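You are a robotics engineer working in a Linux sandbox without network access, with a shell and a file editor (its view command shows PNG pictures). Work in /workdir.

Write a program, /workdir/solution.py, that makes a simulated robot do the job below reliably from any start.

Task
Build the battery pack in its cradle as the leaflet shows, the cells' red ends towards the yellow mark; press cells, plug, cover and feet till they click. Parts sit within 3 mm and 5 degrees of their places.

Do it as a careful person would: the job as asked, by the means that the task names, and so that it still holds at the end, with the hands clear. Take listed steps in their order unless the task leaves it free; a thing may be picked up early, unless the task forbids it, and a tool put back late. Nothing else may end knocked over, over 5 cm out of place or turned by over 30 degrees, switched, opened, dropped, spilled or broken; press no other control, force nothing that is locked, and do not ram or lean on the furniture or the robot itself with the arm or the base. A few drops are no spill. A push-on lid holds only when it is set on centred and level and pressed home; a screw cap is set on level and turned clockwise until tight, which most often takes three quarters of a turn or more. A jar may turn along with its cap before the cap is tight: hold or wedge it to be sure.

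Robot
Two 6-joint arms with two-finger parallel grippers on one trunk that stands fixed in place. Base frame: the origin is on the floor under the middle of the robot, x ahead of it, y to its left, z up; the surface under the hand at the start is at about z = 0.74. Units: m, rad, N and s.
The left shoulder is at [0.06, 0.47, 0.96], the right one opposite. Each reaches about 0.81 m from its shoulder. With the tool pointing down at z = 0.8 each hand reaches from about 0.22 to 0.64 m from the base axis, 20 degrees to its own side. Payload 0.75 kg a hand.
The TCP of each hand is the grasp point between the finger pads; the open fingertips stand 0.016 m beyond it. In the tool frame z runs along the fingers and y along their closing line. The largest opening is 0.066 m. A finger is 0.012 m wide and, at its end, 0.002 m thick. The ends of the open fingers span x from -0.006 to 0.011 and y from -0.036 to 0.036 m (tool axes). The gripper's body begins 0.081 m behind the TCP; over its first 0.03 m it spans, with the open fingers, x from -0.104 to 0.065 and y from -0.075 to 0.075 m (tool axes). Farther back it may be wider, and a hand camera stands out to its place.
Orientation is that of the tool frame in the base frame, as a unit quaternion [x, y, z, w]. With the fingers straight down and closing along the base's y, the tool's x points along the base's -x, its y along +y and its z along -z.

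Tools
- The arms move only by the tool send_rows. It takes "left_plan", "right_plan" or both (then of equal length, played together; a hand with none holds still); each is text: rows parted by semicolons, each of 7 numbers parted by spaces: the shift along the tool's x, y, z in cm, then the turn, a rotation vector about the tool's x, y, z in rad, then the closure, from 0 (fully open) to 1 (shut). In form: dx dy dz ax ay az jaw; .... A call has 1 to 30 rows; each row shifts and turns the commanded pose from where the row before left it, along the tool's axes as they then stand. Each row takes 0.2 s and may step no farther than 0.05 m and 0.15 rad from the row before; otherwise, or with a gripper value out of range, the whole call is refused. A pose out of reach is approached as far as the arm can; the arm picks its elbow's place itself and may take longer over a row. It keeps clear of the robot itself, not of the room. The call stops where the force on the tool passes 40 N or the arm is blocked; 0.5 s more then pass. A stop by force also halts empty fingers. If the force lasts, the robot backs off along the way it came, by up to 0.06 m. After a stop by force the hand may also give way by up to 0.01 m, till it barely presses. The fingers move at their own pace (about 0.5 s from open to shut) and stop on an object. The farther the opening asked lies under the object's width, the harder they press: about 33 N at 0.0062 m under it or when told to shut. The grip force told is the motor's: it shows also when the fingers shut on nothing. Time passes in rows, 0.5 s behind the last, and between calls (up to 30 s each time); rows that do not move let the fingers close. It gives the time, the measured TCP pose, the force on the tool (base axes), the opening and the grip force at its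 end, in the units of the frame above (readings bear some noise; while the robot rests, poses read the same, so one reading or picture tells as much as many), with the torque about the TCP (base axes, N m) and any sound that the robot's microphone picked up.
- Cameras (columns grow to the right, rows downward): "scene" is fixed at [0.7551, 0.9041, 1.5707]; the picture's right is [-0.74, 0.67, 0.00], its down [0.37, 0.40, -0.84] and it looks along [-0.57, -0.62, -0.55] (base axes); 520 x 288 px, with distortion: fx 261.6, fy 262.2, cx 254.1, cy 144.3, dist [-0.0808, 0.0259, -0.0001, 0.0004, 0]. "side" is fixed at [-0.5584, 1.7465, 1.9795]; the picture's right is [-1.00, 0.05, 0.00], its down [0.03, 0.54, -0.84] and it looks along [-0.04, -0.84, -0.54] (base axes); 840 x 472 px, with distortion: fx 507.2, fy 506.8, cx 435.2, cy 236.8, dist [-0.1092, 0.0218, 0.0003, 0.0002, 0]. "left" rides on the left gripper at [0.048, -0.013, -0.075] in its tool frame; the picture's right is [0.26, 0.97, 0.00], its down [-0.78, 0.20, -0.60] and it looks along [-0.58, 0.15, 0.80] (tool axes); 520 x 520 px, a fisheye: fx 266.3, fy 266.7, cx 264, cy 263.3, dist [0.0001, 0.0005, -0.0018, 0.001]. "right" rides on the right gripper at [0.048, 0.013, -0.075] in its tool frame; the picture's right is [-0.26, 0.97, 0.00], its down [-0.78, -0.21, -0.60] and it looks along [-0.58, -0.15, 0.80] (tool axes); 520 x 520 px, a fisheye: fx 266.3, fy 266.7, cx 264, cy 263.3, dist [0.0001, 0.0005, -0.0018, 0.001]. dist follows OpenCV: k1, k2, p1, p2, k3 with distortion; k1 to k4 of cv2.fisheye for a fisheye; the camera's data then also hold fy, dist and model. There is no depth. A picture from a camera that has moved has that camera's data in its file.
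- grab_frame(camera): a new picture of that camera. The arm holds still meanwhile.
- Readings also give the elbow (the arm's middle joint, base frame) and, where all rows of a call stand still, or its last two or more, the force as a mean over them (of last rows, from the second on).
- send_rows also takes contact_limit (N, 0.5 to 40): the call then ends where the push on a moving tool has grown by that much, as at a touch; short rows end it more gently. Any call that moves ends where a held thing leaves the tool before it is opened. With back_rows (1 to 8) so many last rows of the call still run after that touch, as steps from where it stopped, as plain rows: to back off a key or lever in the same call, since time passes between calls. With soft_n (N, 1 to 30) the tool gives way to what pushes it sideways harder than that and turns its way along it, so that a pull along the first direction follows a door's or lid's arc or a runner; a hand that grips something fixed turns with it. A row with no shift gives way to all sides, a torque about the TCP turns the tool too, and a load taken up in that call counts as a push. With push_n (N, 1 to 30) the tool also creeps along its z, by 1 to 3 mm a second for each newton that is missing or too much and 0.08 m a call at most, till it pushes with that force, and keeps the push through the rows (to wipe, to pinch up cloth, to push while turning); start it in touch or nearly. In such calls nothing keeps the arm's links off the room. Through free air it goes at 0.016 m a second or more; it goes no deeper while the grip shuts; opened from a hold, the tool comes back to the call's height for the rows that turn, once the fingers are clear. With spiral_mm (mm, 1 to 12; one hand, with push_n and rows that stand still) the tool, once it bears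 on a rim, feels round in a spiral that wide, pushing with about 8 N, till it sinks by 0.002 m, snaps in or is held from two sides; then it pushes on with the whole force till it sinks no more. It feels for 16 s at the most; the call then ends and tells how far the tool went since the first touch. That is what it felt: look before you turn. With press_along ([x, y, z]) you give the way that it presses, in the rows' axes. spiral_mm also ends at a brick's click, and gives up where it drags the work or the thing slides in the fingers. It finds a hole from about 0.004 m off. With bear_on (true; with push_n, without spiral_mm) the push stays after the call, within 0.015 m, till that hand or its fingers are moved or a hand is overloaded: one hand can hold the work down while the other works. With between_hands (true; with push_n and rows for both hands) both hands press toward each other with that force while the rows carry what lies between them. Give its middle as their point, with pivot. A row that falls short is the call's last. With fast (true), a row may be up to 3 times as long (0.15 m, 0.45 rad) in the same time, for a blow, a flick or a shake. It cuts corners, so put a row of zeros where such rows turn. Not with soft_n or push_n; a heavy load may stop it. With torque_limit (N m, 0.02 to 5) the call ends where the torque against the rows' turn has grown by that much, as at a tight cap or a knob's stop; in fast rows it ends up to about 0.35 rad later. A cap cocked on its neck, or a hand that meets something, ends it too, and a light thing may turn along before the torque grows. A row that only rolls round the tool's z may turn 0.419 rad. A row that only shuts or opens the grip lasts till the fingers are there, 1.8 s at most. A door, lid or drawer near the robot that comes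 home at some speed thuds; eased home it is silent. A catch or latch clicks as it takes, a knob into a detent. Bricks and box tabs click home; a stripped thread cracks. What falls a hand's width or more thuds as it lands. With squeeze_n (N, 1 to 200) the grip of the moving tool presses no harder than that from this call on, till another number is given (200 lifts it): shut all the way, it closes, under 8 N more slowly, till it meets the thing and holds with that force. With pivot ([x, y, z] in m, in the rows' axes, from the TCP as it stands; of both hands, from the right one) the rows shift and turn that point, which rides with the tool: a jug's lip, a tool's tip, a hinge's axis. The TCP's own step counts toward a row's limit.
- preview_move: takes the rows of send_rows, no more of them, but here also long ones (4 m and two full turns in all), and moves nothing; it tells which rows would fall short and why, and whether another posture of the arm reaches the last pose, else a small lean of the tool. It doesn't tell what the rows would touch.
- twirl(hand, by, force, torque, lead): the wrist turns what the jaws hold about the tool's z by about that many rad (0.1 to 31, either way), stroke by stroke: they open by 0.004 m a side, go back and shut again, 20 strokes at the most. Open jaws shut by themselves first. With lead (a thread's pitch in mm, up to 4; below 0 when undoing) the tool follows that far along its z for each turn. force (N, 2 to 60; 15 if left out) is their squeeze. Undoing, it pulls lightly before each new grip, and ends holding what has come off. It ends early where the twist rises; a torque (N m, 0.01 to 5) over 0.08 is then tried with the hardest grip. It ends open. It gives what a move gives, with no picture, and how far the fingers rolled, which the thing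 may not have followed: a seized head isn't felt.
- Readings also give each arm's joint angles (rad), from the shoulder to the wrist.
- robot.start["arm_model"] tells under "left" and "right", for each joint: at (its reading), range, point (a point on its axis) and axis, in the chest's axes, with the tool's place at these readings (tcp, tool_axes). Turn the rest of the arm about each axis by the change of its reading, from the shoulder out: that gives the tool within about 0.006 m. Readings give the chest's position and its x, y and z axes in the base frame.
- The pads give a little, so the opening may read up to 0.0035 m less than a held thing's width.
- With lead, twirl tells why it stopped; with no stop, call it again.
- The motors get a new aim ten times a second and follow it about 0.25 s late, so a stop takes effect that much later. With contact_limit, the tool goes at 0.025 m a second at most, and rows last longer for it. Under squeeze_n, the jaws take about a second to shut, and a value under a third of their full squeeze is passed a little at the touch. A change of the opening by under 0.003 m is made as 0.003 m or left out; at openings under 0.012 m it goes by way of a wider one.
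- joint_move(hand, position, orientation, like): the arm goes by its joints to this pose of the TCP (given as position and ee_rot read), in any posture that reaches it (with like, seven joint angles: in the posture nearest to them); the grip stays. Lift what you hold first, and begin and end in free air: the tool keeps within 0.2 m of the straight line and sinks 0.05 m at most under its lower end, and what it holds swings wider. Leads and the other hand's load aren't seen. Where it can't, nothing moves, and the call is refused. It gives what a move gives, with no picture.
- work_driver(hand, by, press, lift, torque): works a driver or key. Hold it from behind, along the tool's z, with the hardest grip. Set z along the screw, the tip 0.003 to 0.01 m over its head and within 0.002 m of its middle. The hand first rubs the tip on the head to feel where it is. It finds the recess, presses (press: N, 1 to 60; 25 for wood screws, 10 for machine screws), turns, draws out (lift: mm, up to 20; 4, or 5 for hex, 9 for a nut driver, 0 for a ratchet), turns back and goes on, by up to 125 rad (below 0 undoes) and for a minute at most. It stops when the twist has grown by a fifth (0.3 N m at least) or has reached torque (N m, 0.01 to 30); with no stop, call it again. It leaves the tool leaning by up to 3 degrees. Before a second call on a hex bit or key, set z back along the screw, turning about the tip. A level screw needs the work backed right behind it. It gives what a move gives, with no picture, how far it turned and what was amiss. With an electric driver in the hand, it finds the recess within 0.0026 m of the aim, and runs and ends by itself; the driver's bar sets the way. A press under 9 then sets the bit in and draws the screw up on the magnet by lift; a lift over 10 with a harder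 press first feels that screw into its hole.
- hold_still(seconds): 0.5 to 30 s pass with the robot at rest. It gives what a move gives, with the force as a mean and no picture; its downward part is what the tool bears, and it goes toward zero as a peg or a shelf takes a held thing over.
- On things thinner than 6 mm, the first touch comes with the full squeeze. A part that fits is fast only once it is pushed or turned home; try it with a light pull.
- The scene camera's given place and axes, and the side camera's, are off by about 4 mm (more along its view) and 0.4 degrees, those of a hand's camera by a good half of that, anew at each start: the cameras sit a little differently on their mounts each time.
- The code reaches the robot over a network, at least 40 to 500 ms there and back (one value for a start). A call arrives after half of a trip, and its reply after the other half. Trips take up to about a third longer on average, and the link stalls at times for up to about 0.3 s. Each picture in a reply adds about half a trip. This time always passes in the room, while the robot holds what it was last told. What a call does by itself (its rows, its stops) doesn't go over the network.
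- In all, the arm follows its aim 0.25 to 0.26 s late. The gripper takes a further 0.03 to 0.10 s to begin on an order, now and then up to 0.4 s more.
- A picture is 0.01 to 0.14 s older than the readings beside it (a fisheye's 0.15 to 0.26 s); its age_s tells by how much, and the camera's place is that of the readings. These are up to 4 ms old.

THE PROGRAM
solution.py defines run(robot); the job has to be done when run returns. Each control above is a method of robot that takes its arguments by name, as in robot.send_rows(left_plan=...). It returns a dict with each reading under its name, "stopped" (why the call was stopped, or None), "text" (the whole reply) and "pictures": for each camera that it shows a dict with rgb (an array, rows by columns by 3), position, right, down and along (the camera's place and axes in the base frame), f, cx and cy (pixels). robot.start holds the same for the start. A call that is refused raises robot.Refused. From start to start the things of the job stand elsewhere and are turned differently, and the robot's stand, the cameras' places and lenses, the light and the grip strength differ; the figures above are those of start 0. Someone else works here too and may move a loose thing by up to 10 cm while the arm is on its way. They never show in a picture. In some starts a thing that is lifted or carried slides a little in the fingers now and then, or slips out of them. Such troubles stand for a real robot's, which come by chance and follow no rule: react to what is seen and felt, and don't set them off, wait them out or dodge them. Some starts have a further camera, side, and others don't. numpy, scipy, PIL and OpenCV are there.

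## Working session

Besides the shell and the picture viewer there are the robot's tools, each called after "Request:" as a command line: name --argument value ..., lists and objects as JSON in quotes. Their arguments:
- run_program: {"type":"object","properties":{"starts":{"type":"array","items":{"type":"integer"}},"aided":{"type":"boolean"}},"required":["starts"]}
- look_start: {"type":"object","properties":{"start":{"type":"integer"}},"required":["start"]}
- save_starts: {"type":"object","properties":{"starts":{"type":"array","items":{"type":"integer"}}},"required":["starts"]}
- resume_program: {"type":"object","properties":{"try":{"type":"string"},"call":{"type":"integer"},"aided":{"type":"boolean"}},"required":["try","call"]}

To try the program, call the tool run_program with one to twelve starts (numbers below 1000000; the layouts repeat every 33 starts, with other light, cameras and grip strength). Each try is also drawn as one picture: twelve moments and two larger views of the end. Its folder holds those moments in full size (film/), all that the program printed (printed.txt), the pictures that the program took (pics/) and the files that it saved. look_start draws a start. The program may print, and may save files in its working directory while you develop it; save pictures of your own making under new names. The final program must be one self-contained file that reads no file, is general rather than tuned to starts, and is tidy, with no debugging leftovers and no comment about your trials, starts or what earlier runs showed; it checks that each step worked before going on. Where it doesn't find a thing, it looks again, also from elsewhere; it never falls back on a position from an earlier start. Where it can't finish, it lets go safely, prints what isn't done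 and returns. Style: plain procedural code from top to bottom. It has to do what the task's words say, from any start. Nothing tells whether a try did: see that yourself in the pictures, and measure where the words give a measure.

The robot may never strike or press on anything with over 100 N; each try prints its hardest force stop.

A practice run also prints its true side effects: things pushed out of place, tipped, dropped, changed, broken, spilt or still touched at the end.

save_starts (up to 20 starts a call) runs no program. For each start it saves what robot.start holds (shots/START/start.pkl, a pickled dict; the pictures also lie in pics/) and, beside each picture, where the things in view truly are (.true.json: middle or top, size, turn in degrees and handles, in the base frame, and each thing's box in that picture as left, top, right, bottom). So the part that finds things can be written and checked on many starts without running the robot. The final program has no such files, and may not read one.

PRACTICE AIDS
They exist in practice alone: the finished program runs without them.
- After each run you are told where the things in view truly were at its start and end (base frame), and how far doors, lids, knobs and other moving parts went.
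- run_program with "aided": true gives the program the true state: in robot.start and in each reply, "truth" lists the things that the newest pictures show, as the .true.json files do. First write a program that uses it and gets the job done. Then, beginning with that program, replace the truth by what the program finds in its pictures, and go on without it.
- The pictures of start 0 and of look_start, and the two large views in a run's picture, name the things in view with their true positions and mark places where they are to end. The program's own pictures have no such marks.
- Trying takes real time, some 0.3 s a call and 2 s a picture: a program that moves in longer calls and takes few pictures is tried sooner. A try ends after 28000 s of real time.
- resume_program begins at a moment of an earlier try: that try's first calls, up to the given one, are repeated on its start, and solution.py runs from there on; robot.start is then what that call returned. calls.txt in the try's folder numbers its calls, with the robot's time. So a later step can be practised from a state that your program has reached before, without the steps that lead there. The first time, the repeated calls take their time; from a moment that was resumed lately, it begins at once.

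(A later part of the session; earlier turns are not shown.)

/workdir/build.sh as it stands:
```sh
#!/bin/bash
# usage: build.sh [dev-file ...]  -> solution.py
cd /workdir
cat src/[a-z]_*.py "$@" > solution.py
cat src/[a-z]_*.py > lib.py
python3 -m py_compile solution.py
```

```bash
cd /workdir; grep -v " track\| grip\| station" runs/032_start106/notes.txt | cut -c1-135 | sed -n '1,75p'
```

```text
[822|7] SURVEY 1116112out
[833|7] PLAN shell right seat0 cost 0.4 lean 13 11 from [491.2 -51.  748.6] to [495.6 -50.9 744.7]
[840|8]  settle [-0.1  0.8  1.8] [-0.1  0.  -0.1]
[842|9]  settle [ 1.   0.1 -0. ] [ 0.2 -0.2 -0.1]
[845|9]  settle [-0.4 -1.5  0.3] [-0.4  0.   0.2]
[848|10] TAKE True [-2.   0.3  1.6  6.8  0.3  1.9]
[854|11]  settle [-0.  -0.3 -1.5] [-0.3  0.  -0.2]
[856|12]  settle [ 0.7 -0.2  1. ] [-0.2  0.  -0.2]
[859|12]   push 3 [0.  0.2 1. ] 4.9
[860|12]   push 8 [-0.2  0.4  0.8] 14.7
[860|12] LOWER True clicks 0
[880|20] SURVEY 1116112
[890|20] PUT shell True
[890|20] PLAN board right seat0 cost 1.5 lean 11 11 from [377.1 -53.4 744.4] to [495.6 -50.9 747.7]
[896|21]  settle [0.4 1.6 0.7] [-0.2  0.  -0. ]
[898|22]  settle [0.2 0.6 0.4] [-0.1 -0.2  0. ]
[900|22]  settle [ 0.6 -0.9  0. ] [ 0.2 -0.1 -0.3]
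[902|23] TAKE True [10.1 -0.  12.9 18.3 -0.1 16.1]
[906|24]  settle [-0.  -0.8 -2.1] [0.1 0.2 0.1]
[909|25]  settle [-0.7  0.1  0.4] [-0.1  0.1  0.1]
[912|25]   push 3 [-0.3  0.3  6.2] 9.6
[914|25]   push 8 [-0.6  0.6  5.8] 16.7
[920|25]   FELT stopped in row 2 (right hand): it sank and bears again, or is held from two sides; the commanded pose is now the measur
[920|25]   SAID the right tool went since the first touch: [0.0004, -0.0025, -0.0054]
[920|25] ANCHOR right [497.2 -38.  780.4]
[921|25]   push spiral [1.3 1.1 4.9] 0
[923|25]   push 3 [1.9 0.6 0.7] 9.2
[924|25]   push 8 [1.6 0.8 0.5] 16.0
[926|25]  settle [ 1.9 -0.1  0.1] [-0.  -0.3 -0.1]
[926|25] LOWER True clicks 0
[930|26]  offset [-0.4  1.1  0.2  3.2  0.7 -0. ] 137 0.96
[930|26] HOME True True
[930|26] PUT board True
[940|28] INSPECT True [array([ 1.,  0., -0.])]
[940|28] PLAN plug right spot cost 4.6 lean 31 41 from [ 584.7 -368.6  747.1] to [ 555.  -390.   752.9]
[964|37] SURVEY 1116112
[975|37] TAKE False 
[983|39] INSPECT True [array([1., 0., 0.])]
[983|39] PLAN plug right spot cost 4.6 lean 29 42 from [ 517.4 -342.3  748.3] to [ 570.  -375.   752.1]
[991|40]  settle [ 0.1  1.9 -0.5] [0.2 0.2 0.2]
[992|41]  settle [-0.  -1.1 -0.6] [ 0.   0.1 -0.2]
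[993|41]  settle [ 0.7  0.6 -0.2] [ 0.1  0.4 -0. ]
[997|42] TAKE True [-6.9  0.1  1.2 -1.3  0.1 -5.6]
[1021|46] INSPECT True [array([-0., -0.,  1.])]
[1021|46] PLAN plug right seat0 cost 0.0 lean 0 0 from [ 571.9 -379.2  749.6] to [ 493.3 -170.3  758.2]
[1029|47]  settle [-1.1 -0.2 -0.8] [ 0.2  0.  -0.1]
[1031|48]  settle [-0.9  0.2 -0.9] [-0.2  0.3  0.2]
[1033|48]  settle [1.  0.2 0.3] [ 0.  -0.1  0.1]
[1036|49] TAKE True [-4.3  0.1 -5.6  4.4  0.1 -4.2]
[1042|50]  settle [-0.7 -0.9 -1.3] [ 0.1  0.  -0.1]
[1044|51]  settle [ 0.6 -0.5 -0.5] [ 0.1  0.1 -0. ]
[1047|51]   push 3 [0.7 0.8 6.7] 8.3
[1049|51]   push 8 [0.6 0.9 6.6] 17.0
[1057|51]   FELT stopped in row 2 (right hand): it sank and bears again, or is held from two sides; the commanded pose is now the measu
[1057|51]   SAID the right tool went since the first touch: [-0.0005, 0.0026, -0.0057]
[1057|51]   SAID heard: snap
[1057|51] ANCHOR right [ 493.8 -173.2  770. ]
[1058|51]   push spiral [-1.6 -0.2  1.4] 0
[1058|51] LOWER True clicks 1
[1059|51]   push 1.0 [-1.6 -0.   1.1] 3.0
[1063|52] PUT plug True
[1063|52] PLAN cover right seat0 cost 0.2 lean 5 6 from [ 386.4 -244.4  739.6] to [496.2 -50.6 752.7]
[1068|53]  settle [0.1 0.8 1.7] [-0.  -0.1 -0. ]
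[1069|54]  settle [ 0.   0.1 -0.5] [ 0.2 -0.1 -0. ]
[1072|54]  settle [1.5 1.  0.9] [ 0.2 -0.2 -0.2]
[1075|55] TAKE True [-11.3  -0.3   4.8 -20.1  -0.3   5.3]
[1077|55]   STOP stopped in row 5 (right hand): the held thing left the tool; the commanded pose is now the measured one
[1097|63] SURVEY 1116112
[1106|63] PUT cover False
[1106|63] PLAN cover right seat0 cost 0.2 lean 5 6 from [ 391.7 -232.   739.6] to [495.6 -50.9 752.7]
[1111|64]  settle [0.9 1.6 1.6] [-0.1 -0.4  0.2]
[1113|65]  settle [-0.7  0.3 -0.8] [-0.1 -0.1 -0.2]
[1114|65]  settle [-1.7 -0.5 -0.1] [-0.3  0.5 -0.1]
[1117|66] TAKE True [ -8.8  -0.3   3.4 -17.6  -0.3   3.8]
[1122|67]  settle [-0.3 -0.4 -1.8] [-0.3 -0.   0.1]
```

```bash
cd /workdir; ./build.sh dev/trace.py; cp -r src bak/src_033
```

```text
(no output)
```

Request:
run_program --starts '[111,112,113,114,115,116,117,118,119,120,121,122]'

```text
start 111: the program ran to its end; ended at 14 s after 14 calls; force stops 0; side effects: none; picture: runs/033_start111/film.png
truly, at the start (base frame, m): battery shell middle [0.398, 0.204, 0.747], turned 9.0 degrees; protection board middle [0.352, -0.016, 0.753], turned -97.0 degrees; battery cell middle [0.517, -0.012, 0.749], turned -165.0 degrees; battery cell middle [0.314, 0.113, 0.753], turned 52.0 degrees; battery cell middle [0.291, -0.109, 0.753], turned -131.0 degrees; battery cell middle [0.512, -0.075, 0.752], turned -12.0 degrees; battery cell middle [0.541, 0.036, 0.749], turned -111.0 degrees; battery cell middle [0.393, -0.003, 0.749], turned 90.0 degrees; plug block middle [0.536, -0.163, 0.748], turned 31.0 degrees; battery cover middle [0.388, -0.232, 0.75], turned 16.0 degrees; rubber foot middle [0.313, -0.362, 0.746], turned -55.0 degrees; rubber foot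 middle [0.44, -0.327, 0.746], turned -166.0 degrees; cell holder middle [0.313, -0.011, 0.745], turned -97.0 degrees; laptop drive middle [0.442, 0.375, 0.795], turned -125.0 degrees; drive holder middle [0.442, 0.375, 0.753], turned -125.0 degrees
truly, at the end (base frame, m): battery shell middle [0.398, 0.204, 0.747], turned 9.0 degrees; protection board middle [0.352, -0.016, 0.753], turned -97.0 degrees; battery cell middle [0.517, -0.012, 0.749], turned -165.0 degrees; battery cell middle [0.314, 0.113, 0.753], turned 52.0 degrees; battery cell middle [0.291, -0.109, 0.753], turned -131.0 degrees; battery cell middle [0.512, -0.075, 0.752], turned -12.0 degrees; battery cell middle [0.541, 0.036, 0.749], turned -111.0 degrees; battery cell middle [0.393, -0.003, 0.749], turned 90.0 degrees; plug block middle [0.536, -0.163, 0.748], turned 31.0 degrees; battery cover middle [0.388, -0.232, 0.75], turned 16.0 degrees; rubber foot middle [0.44, -0.327, 0.746], turned -166.0 degrees; laptop drive middle [0.442, 0.375, 0.795], turned -125.0 degrees; leaflet middle [0.693, -0.046, 0.873], turned -85.0 degrees; drive holder middle [0.442, 0.375, 0.753], turned -125.0 degrees; green plug middle [0.492, 0.469, 0.746], turned -90.0 degrees; cell holder middle [0.313, -0.011, 0.745], turned -97.0 degrees
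Traceback (most recent call last):
  File "solution.py", line 2149, in run
    try: _run(robot)
         ~~~~^^^^^^^
  File "solution.py", line 2007, in run
    if not get_ready():
           ~~~~~~~~~^^
  File "solution.py", line 1939, in get_ready
    if not find_cradle(pictures):
           ~~~~~~~~~~~^^^^^^^^^^
  File "solution.py", line 895, in find_cradle
    search_landmark([picture for picture in pictures if picture['hand'] == hand], kind)
    ~~~~~~~~~~~~~~~^^^^^^^^^^^^^^^^^^^^^^^^^^^^^^^^^^^^^^^^^^^^^^^^^^^^^^^^^^^^^^^^^^^^
  File "solution.py", line 835, in search_landmark
    results = [fit([past_cells(picture)], SHAPES[kind], start, spread, radii=(*wide, 7, 5, 3, 2, 2)) for wide in ((9,), (24, 18, 14, 10))]
               ~~~^^^^^^^^^^^^^^^^^^^^^^^^^^^^^^^^^^^^^^^^^^^^^^^^^^^^^^^^^^^^^^^^^^^^^^^^^^^^^^^^^^
  File "solution.py", line 2036, in fit
    r = _fit(pictures, shape, start, spread, boxes, *a, **k)
  File "solution.py", line 552, in fit
    outline = shape(apply(inv(X), camera[:3, 3]))
  File "solution.py", line 639, in shell_shape
    if known('cover', True):
       ~~~~~^^^^^^^^^^^^^^^
  File "solution.py", line 1078, in known
    return [thing for thing in S['things'] if thing['kind'] == kind and placed in (None, thing['placed'])]
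                               ~^^^^^^^^^^
KeyError: 'things'
 clicks 0 cpu 9

start 112: the program ran to its end; ended at 12 s after 14 calls; force stops 0; side effects: none; picture: runs/033_start112/film.png
truly, at the start (base frame, m): battery shell middle [0.511, 0.192, 0.747], turned -169.0 degrees; protection board middle [0.427, -0.054, 0.753], turned -88.0 degrees; battery cell middle [0.63, 0.035, 0.749], turned -118.0 degrees; battery cell middle [0.449, 0.101, 0.749], turned 173.0 degrees; battery cell middle [0.497, -0.134, 0.754], turned -157.0 degrees; battery cell middle [0.562, -0.136, 0.755], turned 87.0 degrees; battery cell middle [0.422, -0.342, 0.749], turned -100.0 degrees; battery cell middle [0.561, -0.04, 0.755], turned -139.0 degrees; plug block middle [0.342, -0.431, 0.748], turned -101.0 degrees; battery cover middle [0.57, -0.287, 0.75], turned 9.0 degrees; rubber foot middle [0.614, -0.197, 0.746], turned 173.0 degrees; rubber foot middle [0.546, -0.362, 0.746], turned 102.0 degrees; cell holder middle [0.388, -0.055, 0.745], turned -88.0 degrees; laptop drive middle [0.542, 0.325, 0.795], turned -125.0 degrees; drive holder middle [0.542, 0.325, 0.753], turned -125.0 degrees; green plug middle [0.592, 0.419, 0.746], turned -90.0 degrees
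truly, at the end (base frame, m): battery shell middle [0.511, 0.192, 0.747], turned -169.0 degrees; protection board middle [0.427, -0.054, 0.753], turned -88.0 degrees; battery cell middle [0.63, 0.035, 0.749], turned -118.0 degrees; battery cell middle [0.449, 0.101, 0.749], turned 173.0 degrees; battery cell middle [0.497, -0.134, 0.754], turned -157.0 degrees; battery cell middle [0.562, -0.136, 0.755], turned 87.0 degrees; battery cell middle [0.422, -0.342, 0.749], turned -100.0 degrees; battery cell middle [0.561, -0.04, 0.755], turned -139.0 degrees; plug block middle [0.342, -0.431, 0.748], turned -101.0 degrees; battery cover middle [0.57, -0.287, 0.75], turned 9.0 degrees; rubber foot middle [0.614, -0.197, 0.746], turned 173.0 degrees; rubber foot middle [0.546, -0.362, 0.746], turned 102.0 degrees; laptop drive middle [0.542, 0.325, 0.795], turned -125.0 degrees; drive holder middle [0.542, 0.325, 0.753], turned -125.0 degrees; green plug middle [0.592, 0.419, 0.746], turned -90.0 degrees; cell holder middle [0.388, -0.055, 0.745], turned -88.0 degrees
Traceback (most recent call last):
  File "solution.py", line 2149, in run
    try: _run(robot)
         ~~~~^^^^^^^
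  File "solution.py", line 2007, in run
    if not get_ready():
           ~~~~~~~~~^^
  File "solution.py", line 1939, in get_ready
    if not find_cradle(pictures):
           ~~~~~~~~~~~^^^^^^^^^^
  File "solution.py", line 895, in find_cradle
    search_landmark([picture for picture in pictures if picture['hand'] == hand], kind)
    ~~~~~~~~~~~~~~~^^^^^^^^^^^^^^^^^^^^^^^^^^^^^^^^^^^^^^^^^^^^^^^^^^^^^^^^^^^^^^^^^^^^
  File "solution.py", line 835, in search_landmark
    results = [fit([past_cells(picture)], SHAPES[kind], start, spread, radii=(*wide, 7, 5, 3, 2, 2)) for wide in ((9,), (24, 18, 14, 10))]
               ~~~^^^^^^^^^^^^^^^^^^^^^^^^^^^^^^^^^^^^^^^^^^^^^^^^^^^^^^^^^^^^^^^^^^^^^^^^^^^^^^^^^^
  File "solution.py", line 2036, in fit
    r = _fit(pictures, shape, start, spread, boxes, *a, **k)
  File "solution.py", line 552, in fit
    outline = shape(apply(inv(X), camera[:3, 3]))
  File "solution.py", line 639, in shell_shape
    if known('cover', True):
       ~~~~~^^^^^^^^^^^^^^^
  File "solution.py", line 1078, in known
    return [thing for thing in S['things'] if thing['kind'] == kind and placed in (None, thing['placed'])]
                               ~^^^^^^^^^^
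KeyError: 'things'
 clicks 0 cpu 10

start 113: the program ran to its end; ended at 16 s after 14 calls; force stops 0; side effects: none; picture: runs/033_start113/film.png
truly, at the start (base frame, m): battery shell middle [0.464, 0.21, 0.747], turned -166.0 degrees; protection board middle [0.38, -0.026, 0.753], turned -95.0 degrees; battery cell middle [0.538, -0.046, 0.754], turned -31.0 degrees; battery cell middle [0.448, -0.033, 0.754], turned 3.0 degrees; battery cell middle [0.577, 0.09, 0.749], turned 92.0 degrees; battery cell middle [0.455, -0.192, 0.749], turned -74.0 degrees; battery cell middle [0.431, -0.116, 0.752], turned 145.0 degrees; battery cell middle [0.294, -0.148, 0.752], turned 119.0 degrees; plug block middle [0.358, -0.369, 0.748], turned 124.0 degrees; battery cover middle [0.643, -0.289, 0.75], turned -91.0 degrees; rubber foot middle [0.398, -0.264, 0.746], turned 92.0 degrees; rubber foot middle [0.561, -0.118, 0.746], turned 35.0 degrees; cell holder middle [0.342, -0.022, 0.745], turned -95.0 degrees; dusty fan middle [0.447, -0.47, 0.746], turned -78.0 degrees; laptop drive middle [0.492, 0.375, 0.795], turned -125.0 degrees
truly, at the end (base frame, m): battery shell middle [0.464, 0.21, 0.747], turned -166.0 degrees; protection board middle [0.38, -0.026, 0.753], turned -95.0 degrees; battery cell middle [0.538, -0.046, 0.754], turned -31.0 degrees; battery cell middle [0.448, -0.033, 0.754], turned 3.0 degrees; battery cell middle [0.577, 0.09, 0.749], turned 92.0 degrees; battery cell middle [0.455, -0.192, 0.749], turned -74.0 degrees; battery cell middle [0.431, -0.116, 0.752], turned 145.0 degrees; battery cell middle [0.294, -0.148, 0.752], turned 119.0 degrees; plug block middle [0.358, -0.369, 0.748], turned 124.0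 degrees; battery cover middle [0.643, -0.289, 0.75], turned -91.0 degrees; rubber foot middle [0.398, -0.264, 0.746], turned 92.0 degrees; rubber foot middle [0.561, -0.118, 0.746], turned 35.0 degrees; laptop drive middle [0.492, 0.375, 0.795], turned -125.0 degrees; drive holder middle [0.492, 0.375, 0.753], turned -125.0 degrees; leaflet middle [0.717, 0.072, 0.873], turned -86.0 degrees; green plug middle [0.542, 0.469, 0.746], turned -90.0 degrees
Traceback (most recent call last):
  File "solution.py", line 2149, in run
    try: _run(robot)
         ~~~~^^^^^^^
  File "solution.py", line 2007, in run
    if not get_ready():
           ~~~~~~~~~^^
  File "solution.py", line 1939, in get_ready
    if not find_cradle(pictures):
           ~~~~~~~~~~~^^^^^^^^^^
  File "solution.py", line 895, in find_cradle
    search_landmark([picture for picture in pictures if picture['hand'] == hand], kind)
    ~~~~~~~~~~~~~~~^^^^^^^^^^^^^^^^^^^^^^^^^^^^^^^^^^^^^^^^^^^^^^^^^^^^^^^^^^^^^^^^^^^^
  File "solution.py", line 835, in search_landmark
    results = [fit([past_cells(picture)], SHAPES[kind], start, spread, radii=(*wide, 7, 5, 3, 2, 2)) for wide in ((9,), (24, 18, 14, 10))]
               ~~~^^^^^^^^^^^^^^^^^^^^^^^^^^^^^^^^^^^^^^^^^^^^^^^^^^^^^^^^^^^^^^^^^^^^^^^^^^^^^^^^^^
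  File "solution.py", line 2036, in fit
    r = _fit(pictures, shape, start, spread, boxes, *a, **k)
  File "solution.py", line 552, in fit
    outline = shape(apply(inv(X), camera[:3, 3]))
  File "solution.py", line 639, in shell_shape
    if known('cover', True):
       ~~~~~^^^^^^^^^^^^^^^
  File "solution.py", line 1078, in known
    return [thing for thing in S['things'] if thing['kind'] == kind and placed in (None, thing['placed'])]
                               ~^^^^^^^^^^
KeyError: 'things'
 clicks 0 cpu 7

start 114: the program ran to its end; ended at 13 s after 14 calls; force stops 0; side effects: none; picture: runs/033_start114/film.png
truly, at the start (base frame, m): battery shell middle [0.447, 0.198, 0.747], turned 0.0 degrees; protection board middle [0.375, -0.078, 0.753], turned -86.0 degrees; battery cell middle [0.563, 0.03, 0.752], turned 24.0 degrees; battery cell middle [0.325, 0.117, 0.749], turned 29.0 degrees; battery cell middle [0.421, -0.164, 0.749], turned -58.0 degrees; battery cell middle [0.507, -0.054, 0.755], turned -110.0 degrees; battery cell middle [0.399, -0.007, 0.749], turned -114.0 degrees; battery cell middle [0.489, -0.341, 0.749], turned 41.0 degrees; plug block middle [0.628, -0.313, 0.748], turned 78.0 degrees; battery cover middle [0.437, -0.255, 0.75], turned 2.0 degrees; rubber foot middle [0.388, -0.364, 0.746], turned -90.0 degrees; rubber foot middle [0.596, -0.104, 0.746], turned -161.0 degrees; cell holder middle [0.336, -0.08, 0.745], turned -86.0 degrees; laptop drive middle [0.492, 0.325, 0.795], turned -125.0 degrees; drive holder middle [0.492, 0.325, 0.753], turned -125.0 degrees; dusty fan middle [0.447, -0.52, 0.746], turned -78.0 degrees
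truly, at the end (base frame, m): battery shell middle [0.447, 0.198, 0.747], turned 0.0 degrees; protection board middle [0.375, -0.078, 0.753], turned -86.0 degrees; battery cell middle [0.563, 0.03, 0.752], turned 24.0 degrees; battery cell middle [0.325, 0.117, 0.749], turned 29.0 degrees; battery cell middle [0.421, -0.164, 0.749], turned -58.0 degrees; battery cell middle [0.507, -0.054, 0.755], turned -110.0 degrees; battery cell middle [0.399, -0.007, 0.749], turned -114.0 degrees; battery cell middle [0.489, -0.341, 0.749], turned 41.0 degrees; plug block middle [0.628, -0.313, 0.748], turned 78.0 degrees; battery cover middle [0.437, -0.255, 0.75], turned 2.0 degrees; rubber foot middle [0.388, -0.364, 0.746], turned -90.0 degrees; rubber foot middle [0.596, -0.104, 0.746], turned -161.0 degrees; laptop drive middle [0.492, 0.325, 0.795], turned -125.0 degrees; drive holder middle [0.492, 0.325, 0.753], turned -125.0 degrees; green plug middle [0.542, 0.419, 0.746], turned -90.0 degrees; leaflet middle [0.736, 0.0, 0.873], turned -90.0 degrees
Traceback (most recent call last):
  File "solution.py", line 2149, in run
    try: _run(robot)
         ~~~~^^^^^^^
  File "solution.py", line 2007, in run
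    if not get_ready():
           ~~~~~~~~~^^
  File "solution.py", line 1939, in get_ready
    if not find_cradle(pictures):
           ~~~~~~~~~~~^^^^^^^^^^
  File "solution.py", line 895, in find_cradle
    search_landmark([picture for picture in pictures if picture['hand'] == hand], kind)
    ~~~~~~~~~~~~~~~^^^^^^^^^^^^^^^^^^^^^^^^^^^^^^^^^^^^^^^^^^^^^^^^^^^^^^^^^^^^^^^^^^^^
  File "solution.py", line 835, in search_landmark
    results = [fit([past_cells(picture)], SHAPES[kind], start, spread, radii=(*wide, 7, 5, 3, 2, 2)) for wide in ((9,), (24, 18, 14, 10))]
               ~~~^^^^^^^^^^^^^^^^^^^^^^^^^^^^^^^^^^^^^^^^^^^^^^^^^^^^^^^^^^^^^^^^^^^^^^^^^^^^^^^^^^
  File "solution.py", line 2036, in fit
    r = _fit(pictures, shape, start, spread, boxes, *a, **k)
  File "solution.py", line 552, in fit
    outline = shape(apply(inv(X), camera[:3, 3]))
  File "solution.py", line 639, in shell_shape
    if known('cover', True):
       ~~~~~^^^^^^^^^^^^^^^
  File "solution.py", line 1078, in known
    return [thing for thing in S['things'] if thing['kind'] == kind and placed in (None, thing['placed'])]
                               ~^^^^^^^^^^
KeyError: 'things'
 clicks 0 cpu 8

start 115: the program ran to its end; ended at 13 s after 14 calls; force stops 0; side effects: none; picture: runs/033_start115/film.png
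truly, at the start (base frame, m): battery shell middle [0.439, 0.205, 0.747], turned 1.0 degrees; protection board middle [0.36, -0.005, 0.753], turned -85.0 degrees; battery cell middle [0.567, 0.075, 0.749], turned 111.0 degrees; battery cell middle [0.32, 0.268, 0.749], turned 13.0 degrees; battery cell middle [0.437, -0.084, 0.753], turned -163.0 degrees; battery cell middle [0.303, 0.103, 0.753], turned -98.0 degrees; battery cell middle [0.275, -0.212, 0.749], turned -90.0 degrees; battery cell middle [0.553, -0.081, 0.752], turned -36.0 degrees; plug block middle [0.507, -0.324, 0.748], turned -87.0 degrees; battery cover middle [0.457, -0.237, 0.75], turned 5.0 degrees; rubber foot middle [0.424, -0.306, 0.746], turned -143.0 degrees; rubber foot middle [0.557, -0.142, 0.746], turned 170.0 degrees; cell holder middle [0.321, -0.008, 0.745], turned -85.0 degrees; laptop drive middle [0.492, 0.375, 0.795], turned -125.0 degrees
truly, at the end (base frame, m): battery shell middle [0.439, 0.205, 0.747], turned 1.0 degrees; protection board middle [0.36, -0.005, 0.753], turned -85.0 degrees; battery cell middle [0.567, 0.075, 0.749], turned 111.0 degrees; battery cell middle [0.32, 0.268, 0.749], turned 13.0 degrees; battery cell middle [0.437, -0.084, 0.753], turned -163.0 degrees; battery cell middle [0.303, 0.103, 0.753], turned -98.0 degrees; battery cell middle [0.275, -0.212, 0.749], turned -90.0 degrees; battery cell middle [0.553, -0.081, 0.752], turned -36.0 degrees; plug block middle [0.507, -0.324, 0.748], turned -87.0 degrees; battery cover middle [0.457, -0.237, 0.75], turned 5.0 degrees; rubber foot middle [0.424, -0.306, 0.746], turned -143.0 degrees; rubber foot middle [0.557, -0.142, 0.746], turned 170.0 degrees; laptop drive middle [0.492, 0.375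, 0.795], turned -125.0 degrees; leaflet middle [0.73, 0.111, 0.873], turned -99.0 degrees; drive holder middle [0.492, 0.375, 0.753], turned -125.0 degrees; green plug middle [0.542, 0.469, 0.746], turned -90.0 degrees
Traceback (most recent call last):
  File "solution.py", line 2149, in run
    try: _run(robot)
         ~~~~^^^^^^^
  File "solution.py", line 2007, in run
    if not get_ready():
           ~~~~~~~~~^^
  File "solution.py", line 1939, in get_ready
    if not find_cradle(pictures):
           ~~~~~~~~~~~^^^^^^^^^^
  File "solution.py", line 895, in find_cradle
    search_landmark([picture for picture in pictures if picture['hand'] == hand], kind)
    ~~~~~~~~~~~~~~~^^^^^^^^^^^^^^^^^^^^^^^^^^^^^^^^^^^^^^^^^^^^^^^^^^^^^^^^^^^^^^^^^^^^
  File "solution.py", line 835, in search_landmark
    results = [fit([past_cells(picture)], SHAPES[kind], start, spread, radii=(*wide, 7, 5, 3, 2, 2)) for wide in ((9,), (24, 18, 14, 10))]
               ~~~^^^^^^^^^^^^^^^^^^^^^^^^^^^^^^^^^^^^^^^^^^^^^^^^^^^^^^^^^^^^^^^^^^^^^^^^^^^^^^^^^^
  File "solution.py", line 2036, in fit
    r = _fit(pictures, shape, start, spread, boxes, *a, **k)
  File "solution.py", line 552, in fit
    outline = shape(apply(inv(X), camera[:3, 3]))
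  File "solution.py", line 639, in shell_shape
    if known('cover', True):
       ~~~~~^^^^^^^^^^^^^^^
  File "solution.py", line 1078, in known
    return [thing for thing in S['things'] if thing['kind'] == kind and placed in (None, thing['placed'])]
                               ~^^^^^^^^^^
KeyError: 'things'
 clicks 0 cpu 7

start 116: the program ran to its end; ended at 12 s after 14 calls; force stops 0; side effects: none; picture: runs/033_start116/film.png
truly, at the start (base frame, m): battery shell middle [0.424, 0.266, 0.747], turned 23.0 degrees; protection board middle [0.378, 0.011, 0.753], turned -79.0 degrees; battery cell middle [0.487, -0.04, 0.755], turned 149.0 degrees; battery cell middle [0.323, -0.022, 0.753], turned -177.0 degrees; battery cell middle [0.398, -0.173, 0.749], turned -178.0 degrees; battery cell middle [0.582, 0.138, 0.749], turned 124.0 degrees; battery cell middle [0.408, 0.102, 0.749], turned 80.0 degrees; battery cell middle [0.559, -0.142, 0.749], turned 7.0 degrees; plug block middle [0.325, -0.161, 0.748], turned -180.0 degrees; battery cover middle [0.605, -0.26, 0.75], turned -36.0 degrees; rubber foot middle [0.334, -0.307, 0.746], turned -146.0 degrees; rubber foot middle [0.545, 0.026, 0.746], turned 108.0 degrees; cell holder middle [0.34, 0.004, 0.745], turned -79.0 degrees; laptop drive middle [0.492, 0.425, 0.795], turned -125.0 degrees; drive holder middle [0.492, 0.425, 0.753], turned -125.0 degrees; leaflet middle [0.734, 0.097, 0.873], turned -89.0 degrees
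truly, at the end (base frame, m): battery shell middle [0.424, 0.266, 0.747], turned 23.0 degrees; protection board middle [0.378, 0.011, 0.753], turned -79.0 degrees; battery cell middle [0.487, -0.04, 0.755], turned 149.0 degrees; battery cell middle [0.323, -0.022, 0.753], turned -177.0 degrees; battery cell middle [0.398, -0.173, 0.749], turned -178.0 degrees; battery cell middle [0.582, 0.138, 0.749], turned 124.0 degrees; battery cell middle [0.408, 0.102, 0.749], turned 80.0 degrees; battery cell middle [0.559, -0.142, 0.749], turned 7.0 degrees; plug block middle [0.325, -0.161, 0.748], turned -180.0 degrees; battery cover middle [0.605, -0.26, 0.75], turned -36.0 degrees; rubber foot middle [0.334, -0.307, 0.746], turned -146.0 degrees; rubber foot middle [0.545, 0.026, 0.746], turned 108.0 degrees; leaflet middle [0.734, 0.097, 0.873], turned -89.0 degrees; laptop drive middle [0.492, 0.425, 0.795], turned -125.0 degrees; drive holder middle [0.492, 0.425, 0.753], turned -125.0 degrees; dusty fan middle [0.447, -0.42, 0.746], turned -78.0 degrees
Traceback (most recent call last):
  File "solution.py", line 2149, in run
    try: _run(robot)
         ~~~~^^^^^^^
  File "solution.py", line 2007, in run
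    if not get_ready():
           ~~~~~~~~~^^
  File "solution.py", line 1939, in get_ready
    if not find_cradle(pictures):
           ~~~~~~~~~~~^^^^^^^^^^
  File "solution.py", line 895, in find_cradle
    search_landmark([picture for picture in pictures if picture['hand'] == hand], kind)
    ~~~~~~~~~~~~~~~^^^^^^^^^^^^^^^^^^^^^^^^^^^^^^^^^^^^^^^^^^^^^^^^^^^^^^^^^^^^^^^^^^^^
  File "solution.py", line 835, in search_landmark
    results = [fit([past_cells(picture)], SHAPES[kind], start, spread, radii=(*wide, 7, 5, 3, 2, 2)) for wide in ((9,), (24, 18, 14, 10))]
               ~~~^^^^^^^^^^^^^^^^^^^^^^^^^^^^^^^^^^^^^^^^^^^^^^^^^^^^^^^^^^^^^^^^^^^^^^^^^^^^^^^^^^
  File "solution.py", line 2036, in fit
    r = _fit(pictures, shape, start, spread, boxes, *a, **k)
  File "solution.py", line 552, in fit
    outline = shape(apply(inv(X), camera[:3, 3]))
  File "solution.py", line 639, in shell_shape
    if known('cover', True):
       ~~~~~^^^^^^^^^^^^^^^
  File "solution.py", line 1078, in known
    return [thing for thing in S['things'] if thing['kind'] == kind and placed in (None, thing['placed'])]
                               ~^^^^^^^^^^
KeyError: 'things'
 clicks 0 cpu 7

start 117: the program ran to its end; ended at 14 s after 14 calls; force stops 0; side effects: none; picture: runs/033_start117/film.png
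truly, at the start (base frame, m): battery shell middle [0.509, 0.236, 0.747], turned 174.0 degrees; protection board middle [0.442, 0.0, 0.753], turned -90.0 degrees; battery cell middle [0.523, 0.049, 0.755], turned -56.0 degrees; battery cell middle [0.422, 0.134, 0.749], turned 1.0 degrees; battery cell middle [0.57, 0.181, 0.749], turned 153.0 degrees; battery cell middle [0.616, -0.147, 0.749], turned 52.0 degrees; battery cell middle [0.342, -0.037, 0.749], turned 91.0 degrees; battery cell middle [0.643, -0.319, 0.749], turned -85.0 degrees; plug block middle [0.453, -0.361, 0.748], turned 12.0 degrees; battery cover middle [0.501, -0.208, 0.75], turned 0.0 degrees; rubber foot middle [0.421, -0.152, 0.746], turned 168.0 degrees; rubber foot middle [0.544, -0.307, 0.746], turned -26.0 degrees; cell holder middle [0.403, 0.0, 0.745], turned -90.0 degrees; laptop drive middle [0.542, 0.375, 0.795], turned -125.0 degrees; drive holder middle [0.542, 0.375, 0.753], turned -125.0 degrees; green plug middle [0.592, 0.469, 0.746], turned -90.0 degrees
truly, at the end (base frame, m): battery shell middle [0.509, 0.236, 0.747], turned 174.0 degrees; protection board middle [0.442, 0.0, 0.753], turned -90.0 degrees; battery cell middle [0.523, 0.049, 0.755], turned -56.0 degrees; battery cell middle [0.422, 0.134, 0.749], turned 1.0 degrees; battery cell middle [0.57, 0.181, 0.749], turned 153.0 degrees; battery cell middle [0.616, -0.147, 0.749], turned 52.0 degrees; battery cell middle [0.342, -0.037, 0.749], turned 91.0 degrees; battery cell middle [0.643, -0.319, 0.749], turned -85.0 degrees; plug block middle [0.453, -0.361, 0.748], turned 12.0 degrees; battery cover middle [0.501, -0.208, 0.75], turned 0.0 degrees; rubber foot middle [0.421, -0.152, 0.746], turned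 168.0 degrees; rubber foot middle [0.544, -0.307, 0.746], turned -26.0 degrees; laptop drive middle [0.542, 0.375, 0.795], turned -125.0 degrees; drive holder middle [0.542, 0.375, 0.753], turned -125.0 degrees; leaflet middle [0.778, 0.119, 0.873], turned -95.0 degrees; cell holder middle [0.403, 0.0, 0.745], turned -90.0 degrees
Traceback (most recent call last):
  File "solution.py", line 2149, in run
    try: _run(robot)
         ~~~~^^^^^^^
  File "solution.py", line 2007, in run
    if not get_ready():
           ~~~~~~~~~^^
  File "solution.py", line 1939, in get_ready
    if not find_cradle(pictures):
           ~~~~~~~~~~~^^^^^^^^^^
  File "solution.py", line 895, in find_cradle
    search_landmark([picture for picture in pictures if picture['hand'] == hand], kind)
    ~~~~~~~~~~~~~~~^^^^^^^^^^^^^^^^^^^^^^^^^^^^^^^^^^^^^^^^^^^^^^^^^^^^^^^^^^^^^^^^^^^^
  File "solution.py", line 835, in search_landmark
    results = [fit([past_cells(picture)], SHAPES[kind], start, spread, radii=(*wide, 7, 5, 3, 2, 2)) for wide in ((9,), (24, 18, 14, 10))]
               ~~~^^^^^^^^^^^^^^^^^^^^^^^^^^^^^^^^^^^^^^^^^^^^^^^^^^^^^^^^^^^^^^^^^^^^^^^^^^^^^^^^^^
  File "solution.py", line 2036, in fit
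    r = _fit(pictures, shape, start, spread, boxes, *a, **k)
  File "solution.py", line 552, in fit
    outline = shape(apply(inv(X), camera[:3, 3]))
  File "solution.py", line 639, in shell_shape
    if known('cover', True):
       ~~~~~^^^^^^^^^^^^^^^
  File "solution.py", line 1078, in known
    return [thing for thing in S['things'] if thing['kind'] == kind and placed in (None, thing['placed'])]
                               ~^^^^^^^^^^
KeyError: 'things'
 clicks 0 cpu 8

start 118: the program ran to its end; ended at 15 s after 14 calls; force stops 0; side effects: none; picture: runs/033_start118/film.png
truly, at the start (base frame, m): battery shell middle [0.393, 0.158, 0.747], turned 175.0 degrees; protection board middle [0.354, -0.034, 0.753], turned -90.0 degrees; battery cell middle [0.541, -0.153, 0.754], turned -150.0 degrees; battery cell middle [0.447, 0.072, 0.749], turned -149.0 degrees; battery cell middle [0.356, -0.222, 0.749], turned 104.0 degrees; battery cell middle [0.435, -0.129, 0.753], turned 152.0 degrees; battery cell middle [0.588, -0.286, 0.749], turned -43.0 degrees; battery cell middle [0.594, -0.094, 0.749], turned 59.0 degrees; plug block middle [0.564, -0.387, 0.748], turned -135.0 degrees; battery cover middle [0.392, -0.393, 0.75], turned -87.0 degrees; rubber foot middle [0.435, -0.196, 0.746], turned -128.0 degrees; rubber foot middle [0.46, -0.475, 0.746], turned 20.0 degrees; cell holder middle [0.315, -0.035, 0.745], turned -90.0 degrees; dusty fan middle [0.447, -0.57, 0.746], turned -78.0 degrees; laptop drive middle [0.492, 0.275, 0.795], turned -125.0 degrees; drive holder middle [0.492, 0.275, 0.753], turned -125.0 degrees
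truly, at the end (base frame, m): battery shell middle [0.393, 0.158, 0.747], turned 175.0 degrees; protection board middle [0.354, -0.034, 0.753], turned -90.0 degrees; battery cell middle [0.541, -0.153, 0.754], turned -150.0 degrees; battery cell middle [0.447, 0.072, 0.749], turned -149.0 degrees; battery cell middle [0.356, -0.222, 0.749], turned 104.0 degrees; battery cell middle [0.435, -0.129, 0.753], turned 152.0 degrees; battery cell middle [0.588, -0.286, 0.749], turned -43.0 degrees; battery cell middle [0.594, -0.094, 0.749], turned 59.0 degrees; plug block middle [0.564, -0.387, 0.748], turned -135.0 degrees; battery cover middle [0.392, -0.393, 0.75], turned -87.0 degrees; rubber foot middle [0.435, -0.196, 0.746], turned -128.0 degrees; rubber foot middle [0.46, -0.475, 0.746], turned 20.0 degrees; laptop drive middle [0.492, 0.275, 0.795], turned -125.0 degrees; drive holder middle [0.492, 0.275, 0.753], turned -125.0 degrees; green plug middle [0.542, 0.369, 0.746], turned -90.0 degrees; leaflet middle [0.717, 0.006, 0.873], turned -82.0 degrees
Traceback (most recent call last):
  File "solution.py", line 2149, in run
    try: _run(robot)
         ~~~~^^^^^^^
  File "solution.py", line 2007, in run
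    if not get_ready():
           ~~~~~~~~~^^
  File "solution.py", line 1939, in get_ready
    if not find_cradle(pictures):
           ~~~~~~~~~~~^^^^^^^^^^
  File "solution.py", line 895, in find_cradle
    search_landmark([picture for picture in pictures if picture['hand'] == hand], kind)
    ~~~~~~~~~~~~~~~^^^^^^^^^^^^^^^^^^^^^^^^^^^^^^^^^^^^^^^^^^^^^^^^^^^^^^^^^^^^^^^^^^^^
  File "solution.py", line 835, in search_landmark
    results = [fit([past_cells(picture)], SHAPES[kind], start, spread, radii=(*wide, 7, 5, 3, 2, 2)) for wide in ((9,), (24, 18, 14, 10))]
               ~~~^^^^^^^^^^^^^^^^^^^^^^^^^^^^^^^^^^^^^^^^^^^^^^^^^^^^^^^^^^^^^^^^^^^^^^^^^^^^^^^^^^
  File "solution.py", line 2036, in fit
    r = _fit(pictures, shape, start, spread, boxes, *a, **k)
  File "solution.py", line 552, in fit
    outline = shape(apply(inv(X), camera[:3, 3]))
  File "solution.py", line 639, in shell_shape
    if known('cover', True):
       ~~~~~^^^^^^^^^^^^^^^
  File "solution.py", line 1078, in known
    return [thing for thing in S['things'] if thing['kind'] == kind and placed in (None, thing['placed'])]
                               ~^^^^^^^^^^
KeyError: 'things'
 clicks 0 cpu 8

start 119: the program ran to its end; ended at 13 s after 14 calls; force stops 0; side effects: none; picture: runs/033_start119/film.png
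truly, at the start (base frame, m): battery shell middle [0.415, 0.121, 0.747], turned 20.0 degrees; protection board middle [0.404, -0.127, 0.753], turned -89.0 degrees; battery cell middle [0.47, -0.154, 0.755], turned -48.0 degrees; battery cell middle [0.492, -0.027, 0.755], turned -11.0 degrees; battery cell middle [0.528, -0.102, 0.755], turned 93.0 degrees; battery cell middle [0.355, -0.01, 0.753], turned 134.0 degrees; battery cell middle [0.285, -0.328, 0.749], turned -78.0 degrees; battery cell middle [0.572, -0.229, 0.749], turned -163.0 degrees; plug block middle [0.611, -0.353, 0.748], turned -137.0 degrees; battery cover middle [0.437, -0.305, 0.75], turned 2.0 degrees; rubber foot middle [0.543, -0.376, 0.746], turned -101.0 degrees; rubber foot middle [0.296, -0.434, 0.746], turned -101.0 degrees; laptop drive middle [0.492, 0.275, 0.795], turned -125.0 degrees; dusty fan middle [0.447, -0.57, 0.746], turned -78.0 degrees; cell holder middle [0.365, -0.127, 0.745], turned -89.0 degrees; drive holder middle [0.492, 0.275, 0.753], turned -125.0 degrees
truly, at the end (base frame, m): battery shell middle [0.415, 0.121, 0.747], turned 20.0 degrees; protection board middle [0.404, -0.127, 0.753], turned -89.0 degrees; battery cell middle [0.47, -0.154, 0.755], turned -48.0 degrees; battery cell middle [0.492, -0.027, 0.755], turned -11.0 degrees; battery cell middle [0.528, -0.102, 0.755], turned 93.0 degrees; battery cell middle [0.355, -0.01, 0.753], turned 134.0 degrees; battery cell middle [0.285, -0.328, 0.749], turned -78.0 degrees; battery cell middle [0.572, -0.229, 0.749], turned -163.0 degrees; plug block middle [0.611, -0.353, 0.748], turned -137.0 degrees; battery cover middle [0.437, -0.305, 0.75], turned 2.0 degrees; rubber foot middle [0.543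, -0.376, 0.746], turned -101.0 degrees; laptop drive middle [0.492, 0.275, 0.795], turned -125.0 degrees; drive holder middle [0.492, 0.275, 0.753], turned -125.0 degrees; green plug middle [0.542, 0.369, 0.746], turned -90.0 degrees; cell holder middle [0.365, -0.127, 0.745], turned -89.0 degrees; leaflet middle [0.759, -0.046, 0.873], turned -100.0 degrees
Traceback (most recent call last):
  File "solution.py", line 2149, in run
    try: _run(robot)
         ~~~~^^^^^^^
  File "solution.py", line 2007, in run
    if not get_ready():
           ~~~~~~~~~^^
  File "solution.py", line 1939, in get_ready
    if not find_cradle(pictures):
           ~~~~~~~~~~~^^^^^^^^^^
  File "solution.py", line 895, in find_cradle
    search_landmark([picture for picture in pictures if picture['hand'] == hand], kind)
    ~~~~~~~~~~~~~~~^^^^^^^^^^^^^^^^^^^^^^^^^^^^^^^^^^^^^^^^^^^^^^^^^^^^^^^^^^^^^^^^^^^^
  File "solution.py", line 835, in search_landmark
    results = [fit([past_cells(picture)], SHAPES[kind], start, spread, radii=(*wide, 7, 5, 3, 2, 2)) for wide in ((9,), (24, 18, 14, 10))]
               ~~~^^^^^^^^^^^^^^^^^^^^^^^^^^^^^^^^^^^^^^^^^^^^^^^^^^^^^^^^^^^^^^^^^^^^^^^^^^^^^^^^^^
  File "solution.py", line 2036, in fit
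    r = _fit(pictures, shape, start, spread, boxes, *a, **k)
  File "solution.py", line 552, in fit
    outline = shape(apply(inv(X), camera[:3, 3]))
  File "solution.py", line 639, in shell_shape
    if known('cover', True):
       ~~~~~^^^^^^^^^^^^^^^
  File "solution.py", line 1078, in known
    return [thing for thing in S['things'] if thing['kind'] == kind and placed in (None, thing['placed'])]
                               ~^^^^^^^^^^
KeyError: 'things'
 clicks 0 cpu 8

start 120: the program ran to its end; ended at 17 s after 14 calls; force stops 0; side effects: none; picture: runs/033_start120/film.png
truly, at the start (base frame, m): battery shell middle [0.451, 0.163, 0.747], turned 16.0 degrees; protection board middle [0.392, -0.05, 0.753], turned -90.0 degrees; battery cell middle [0.287, 0.058, 0.749], turned -90.0 degrees; battery cell middle [0.555, -0.001, 0.752], turned 34.0 degrees; battery cell middle [0.345, -0.03, 0.753], turned -180.0 degrees; battery cell middle [0.465, -0.07, 0.755], turned -164.0 degrees; battery cell middle [0.566, -0.161, 0.749], turned 6.0 degrees; battery cell middle [0.618, -0.387, 0.749], turned -29.0 degrees; plug block middle [0.557, -0.095, 0.748], turned 25.0 degrees; battery cover middle [0.418, -0.256, 0.75], turned -167.0 degrees; rubber foot middle [0.445, -0.397, 0.746], turned 66.0 degrees; rubber foot middle [0.311, -0.418, 0.746], turned 177.0 degrees; cell holder middle [0.353, -0.05, 0.745], turned -90.0 degrees; laptop drive middle [0.492, 0.325, 0.795], turned -125.0 degrees; drive holder middle [0.492, 0.325, 0.753], turned -125.0 degrees
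truly, at the end (base frame, m): battery shell middle [0.451, 0.163, 0.747], turned 16.0 degrees; protection board middle [0.392, -0.05, 0.753], turned -90.0 degrees; battery cell middle [0.287, 0.058, 0.749], turned -90.0 degrees; battery cell middle [0.555, -0.001, 0.752], turned 34.0 degrees; battery cell middle [0.345, -0.03, 0.753], turned -180.0 degrees; battery cell middle [0.465, -0.07, 0.755], turned -164.0 degrees; battery cell middle [0.566, -0.161, 0.749], turned 6.0 degrees; battery cell middle [0.618, -0.387, 0.749], turned -29.0 degrees; plug block middle [0.557, -0.095, 0.748], turned 25.0 degrees; battery cover middle [0.418, -0.256, 0.75], turned -167.0 degrees; rubber foot middle [0.445, -0.397, 0.746], turned 66.0 degrees; laptop drive middle [0.492, 0.325, 0.795], turned -125.0 degrees; drive holder middle [0.492, 0.325, 0.753], turned -125.0 degrees; leaflet middle [0.754, -0.073, 0.873], turned -81.0 degrees; green plug middle [0.542, 0.419, 0.746], turned -90.0 degrees; cell holder middle [0.353, -0.05, 0.745], turned -90.0 degrees
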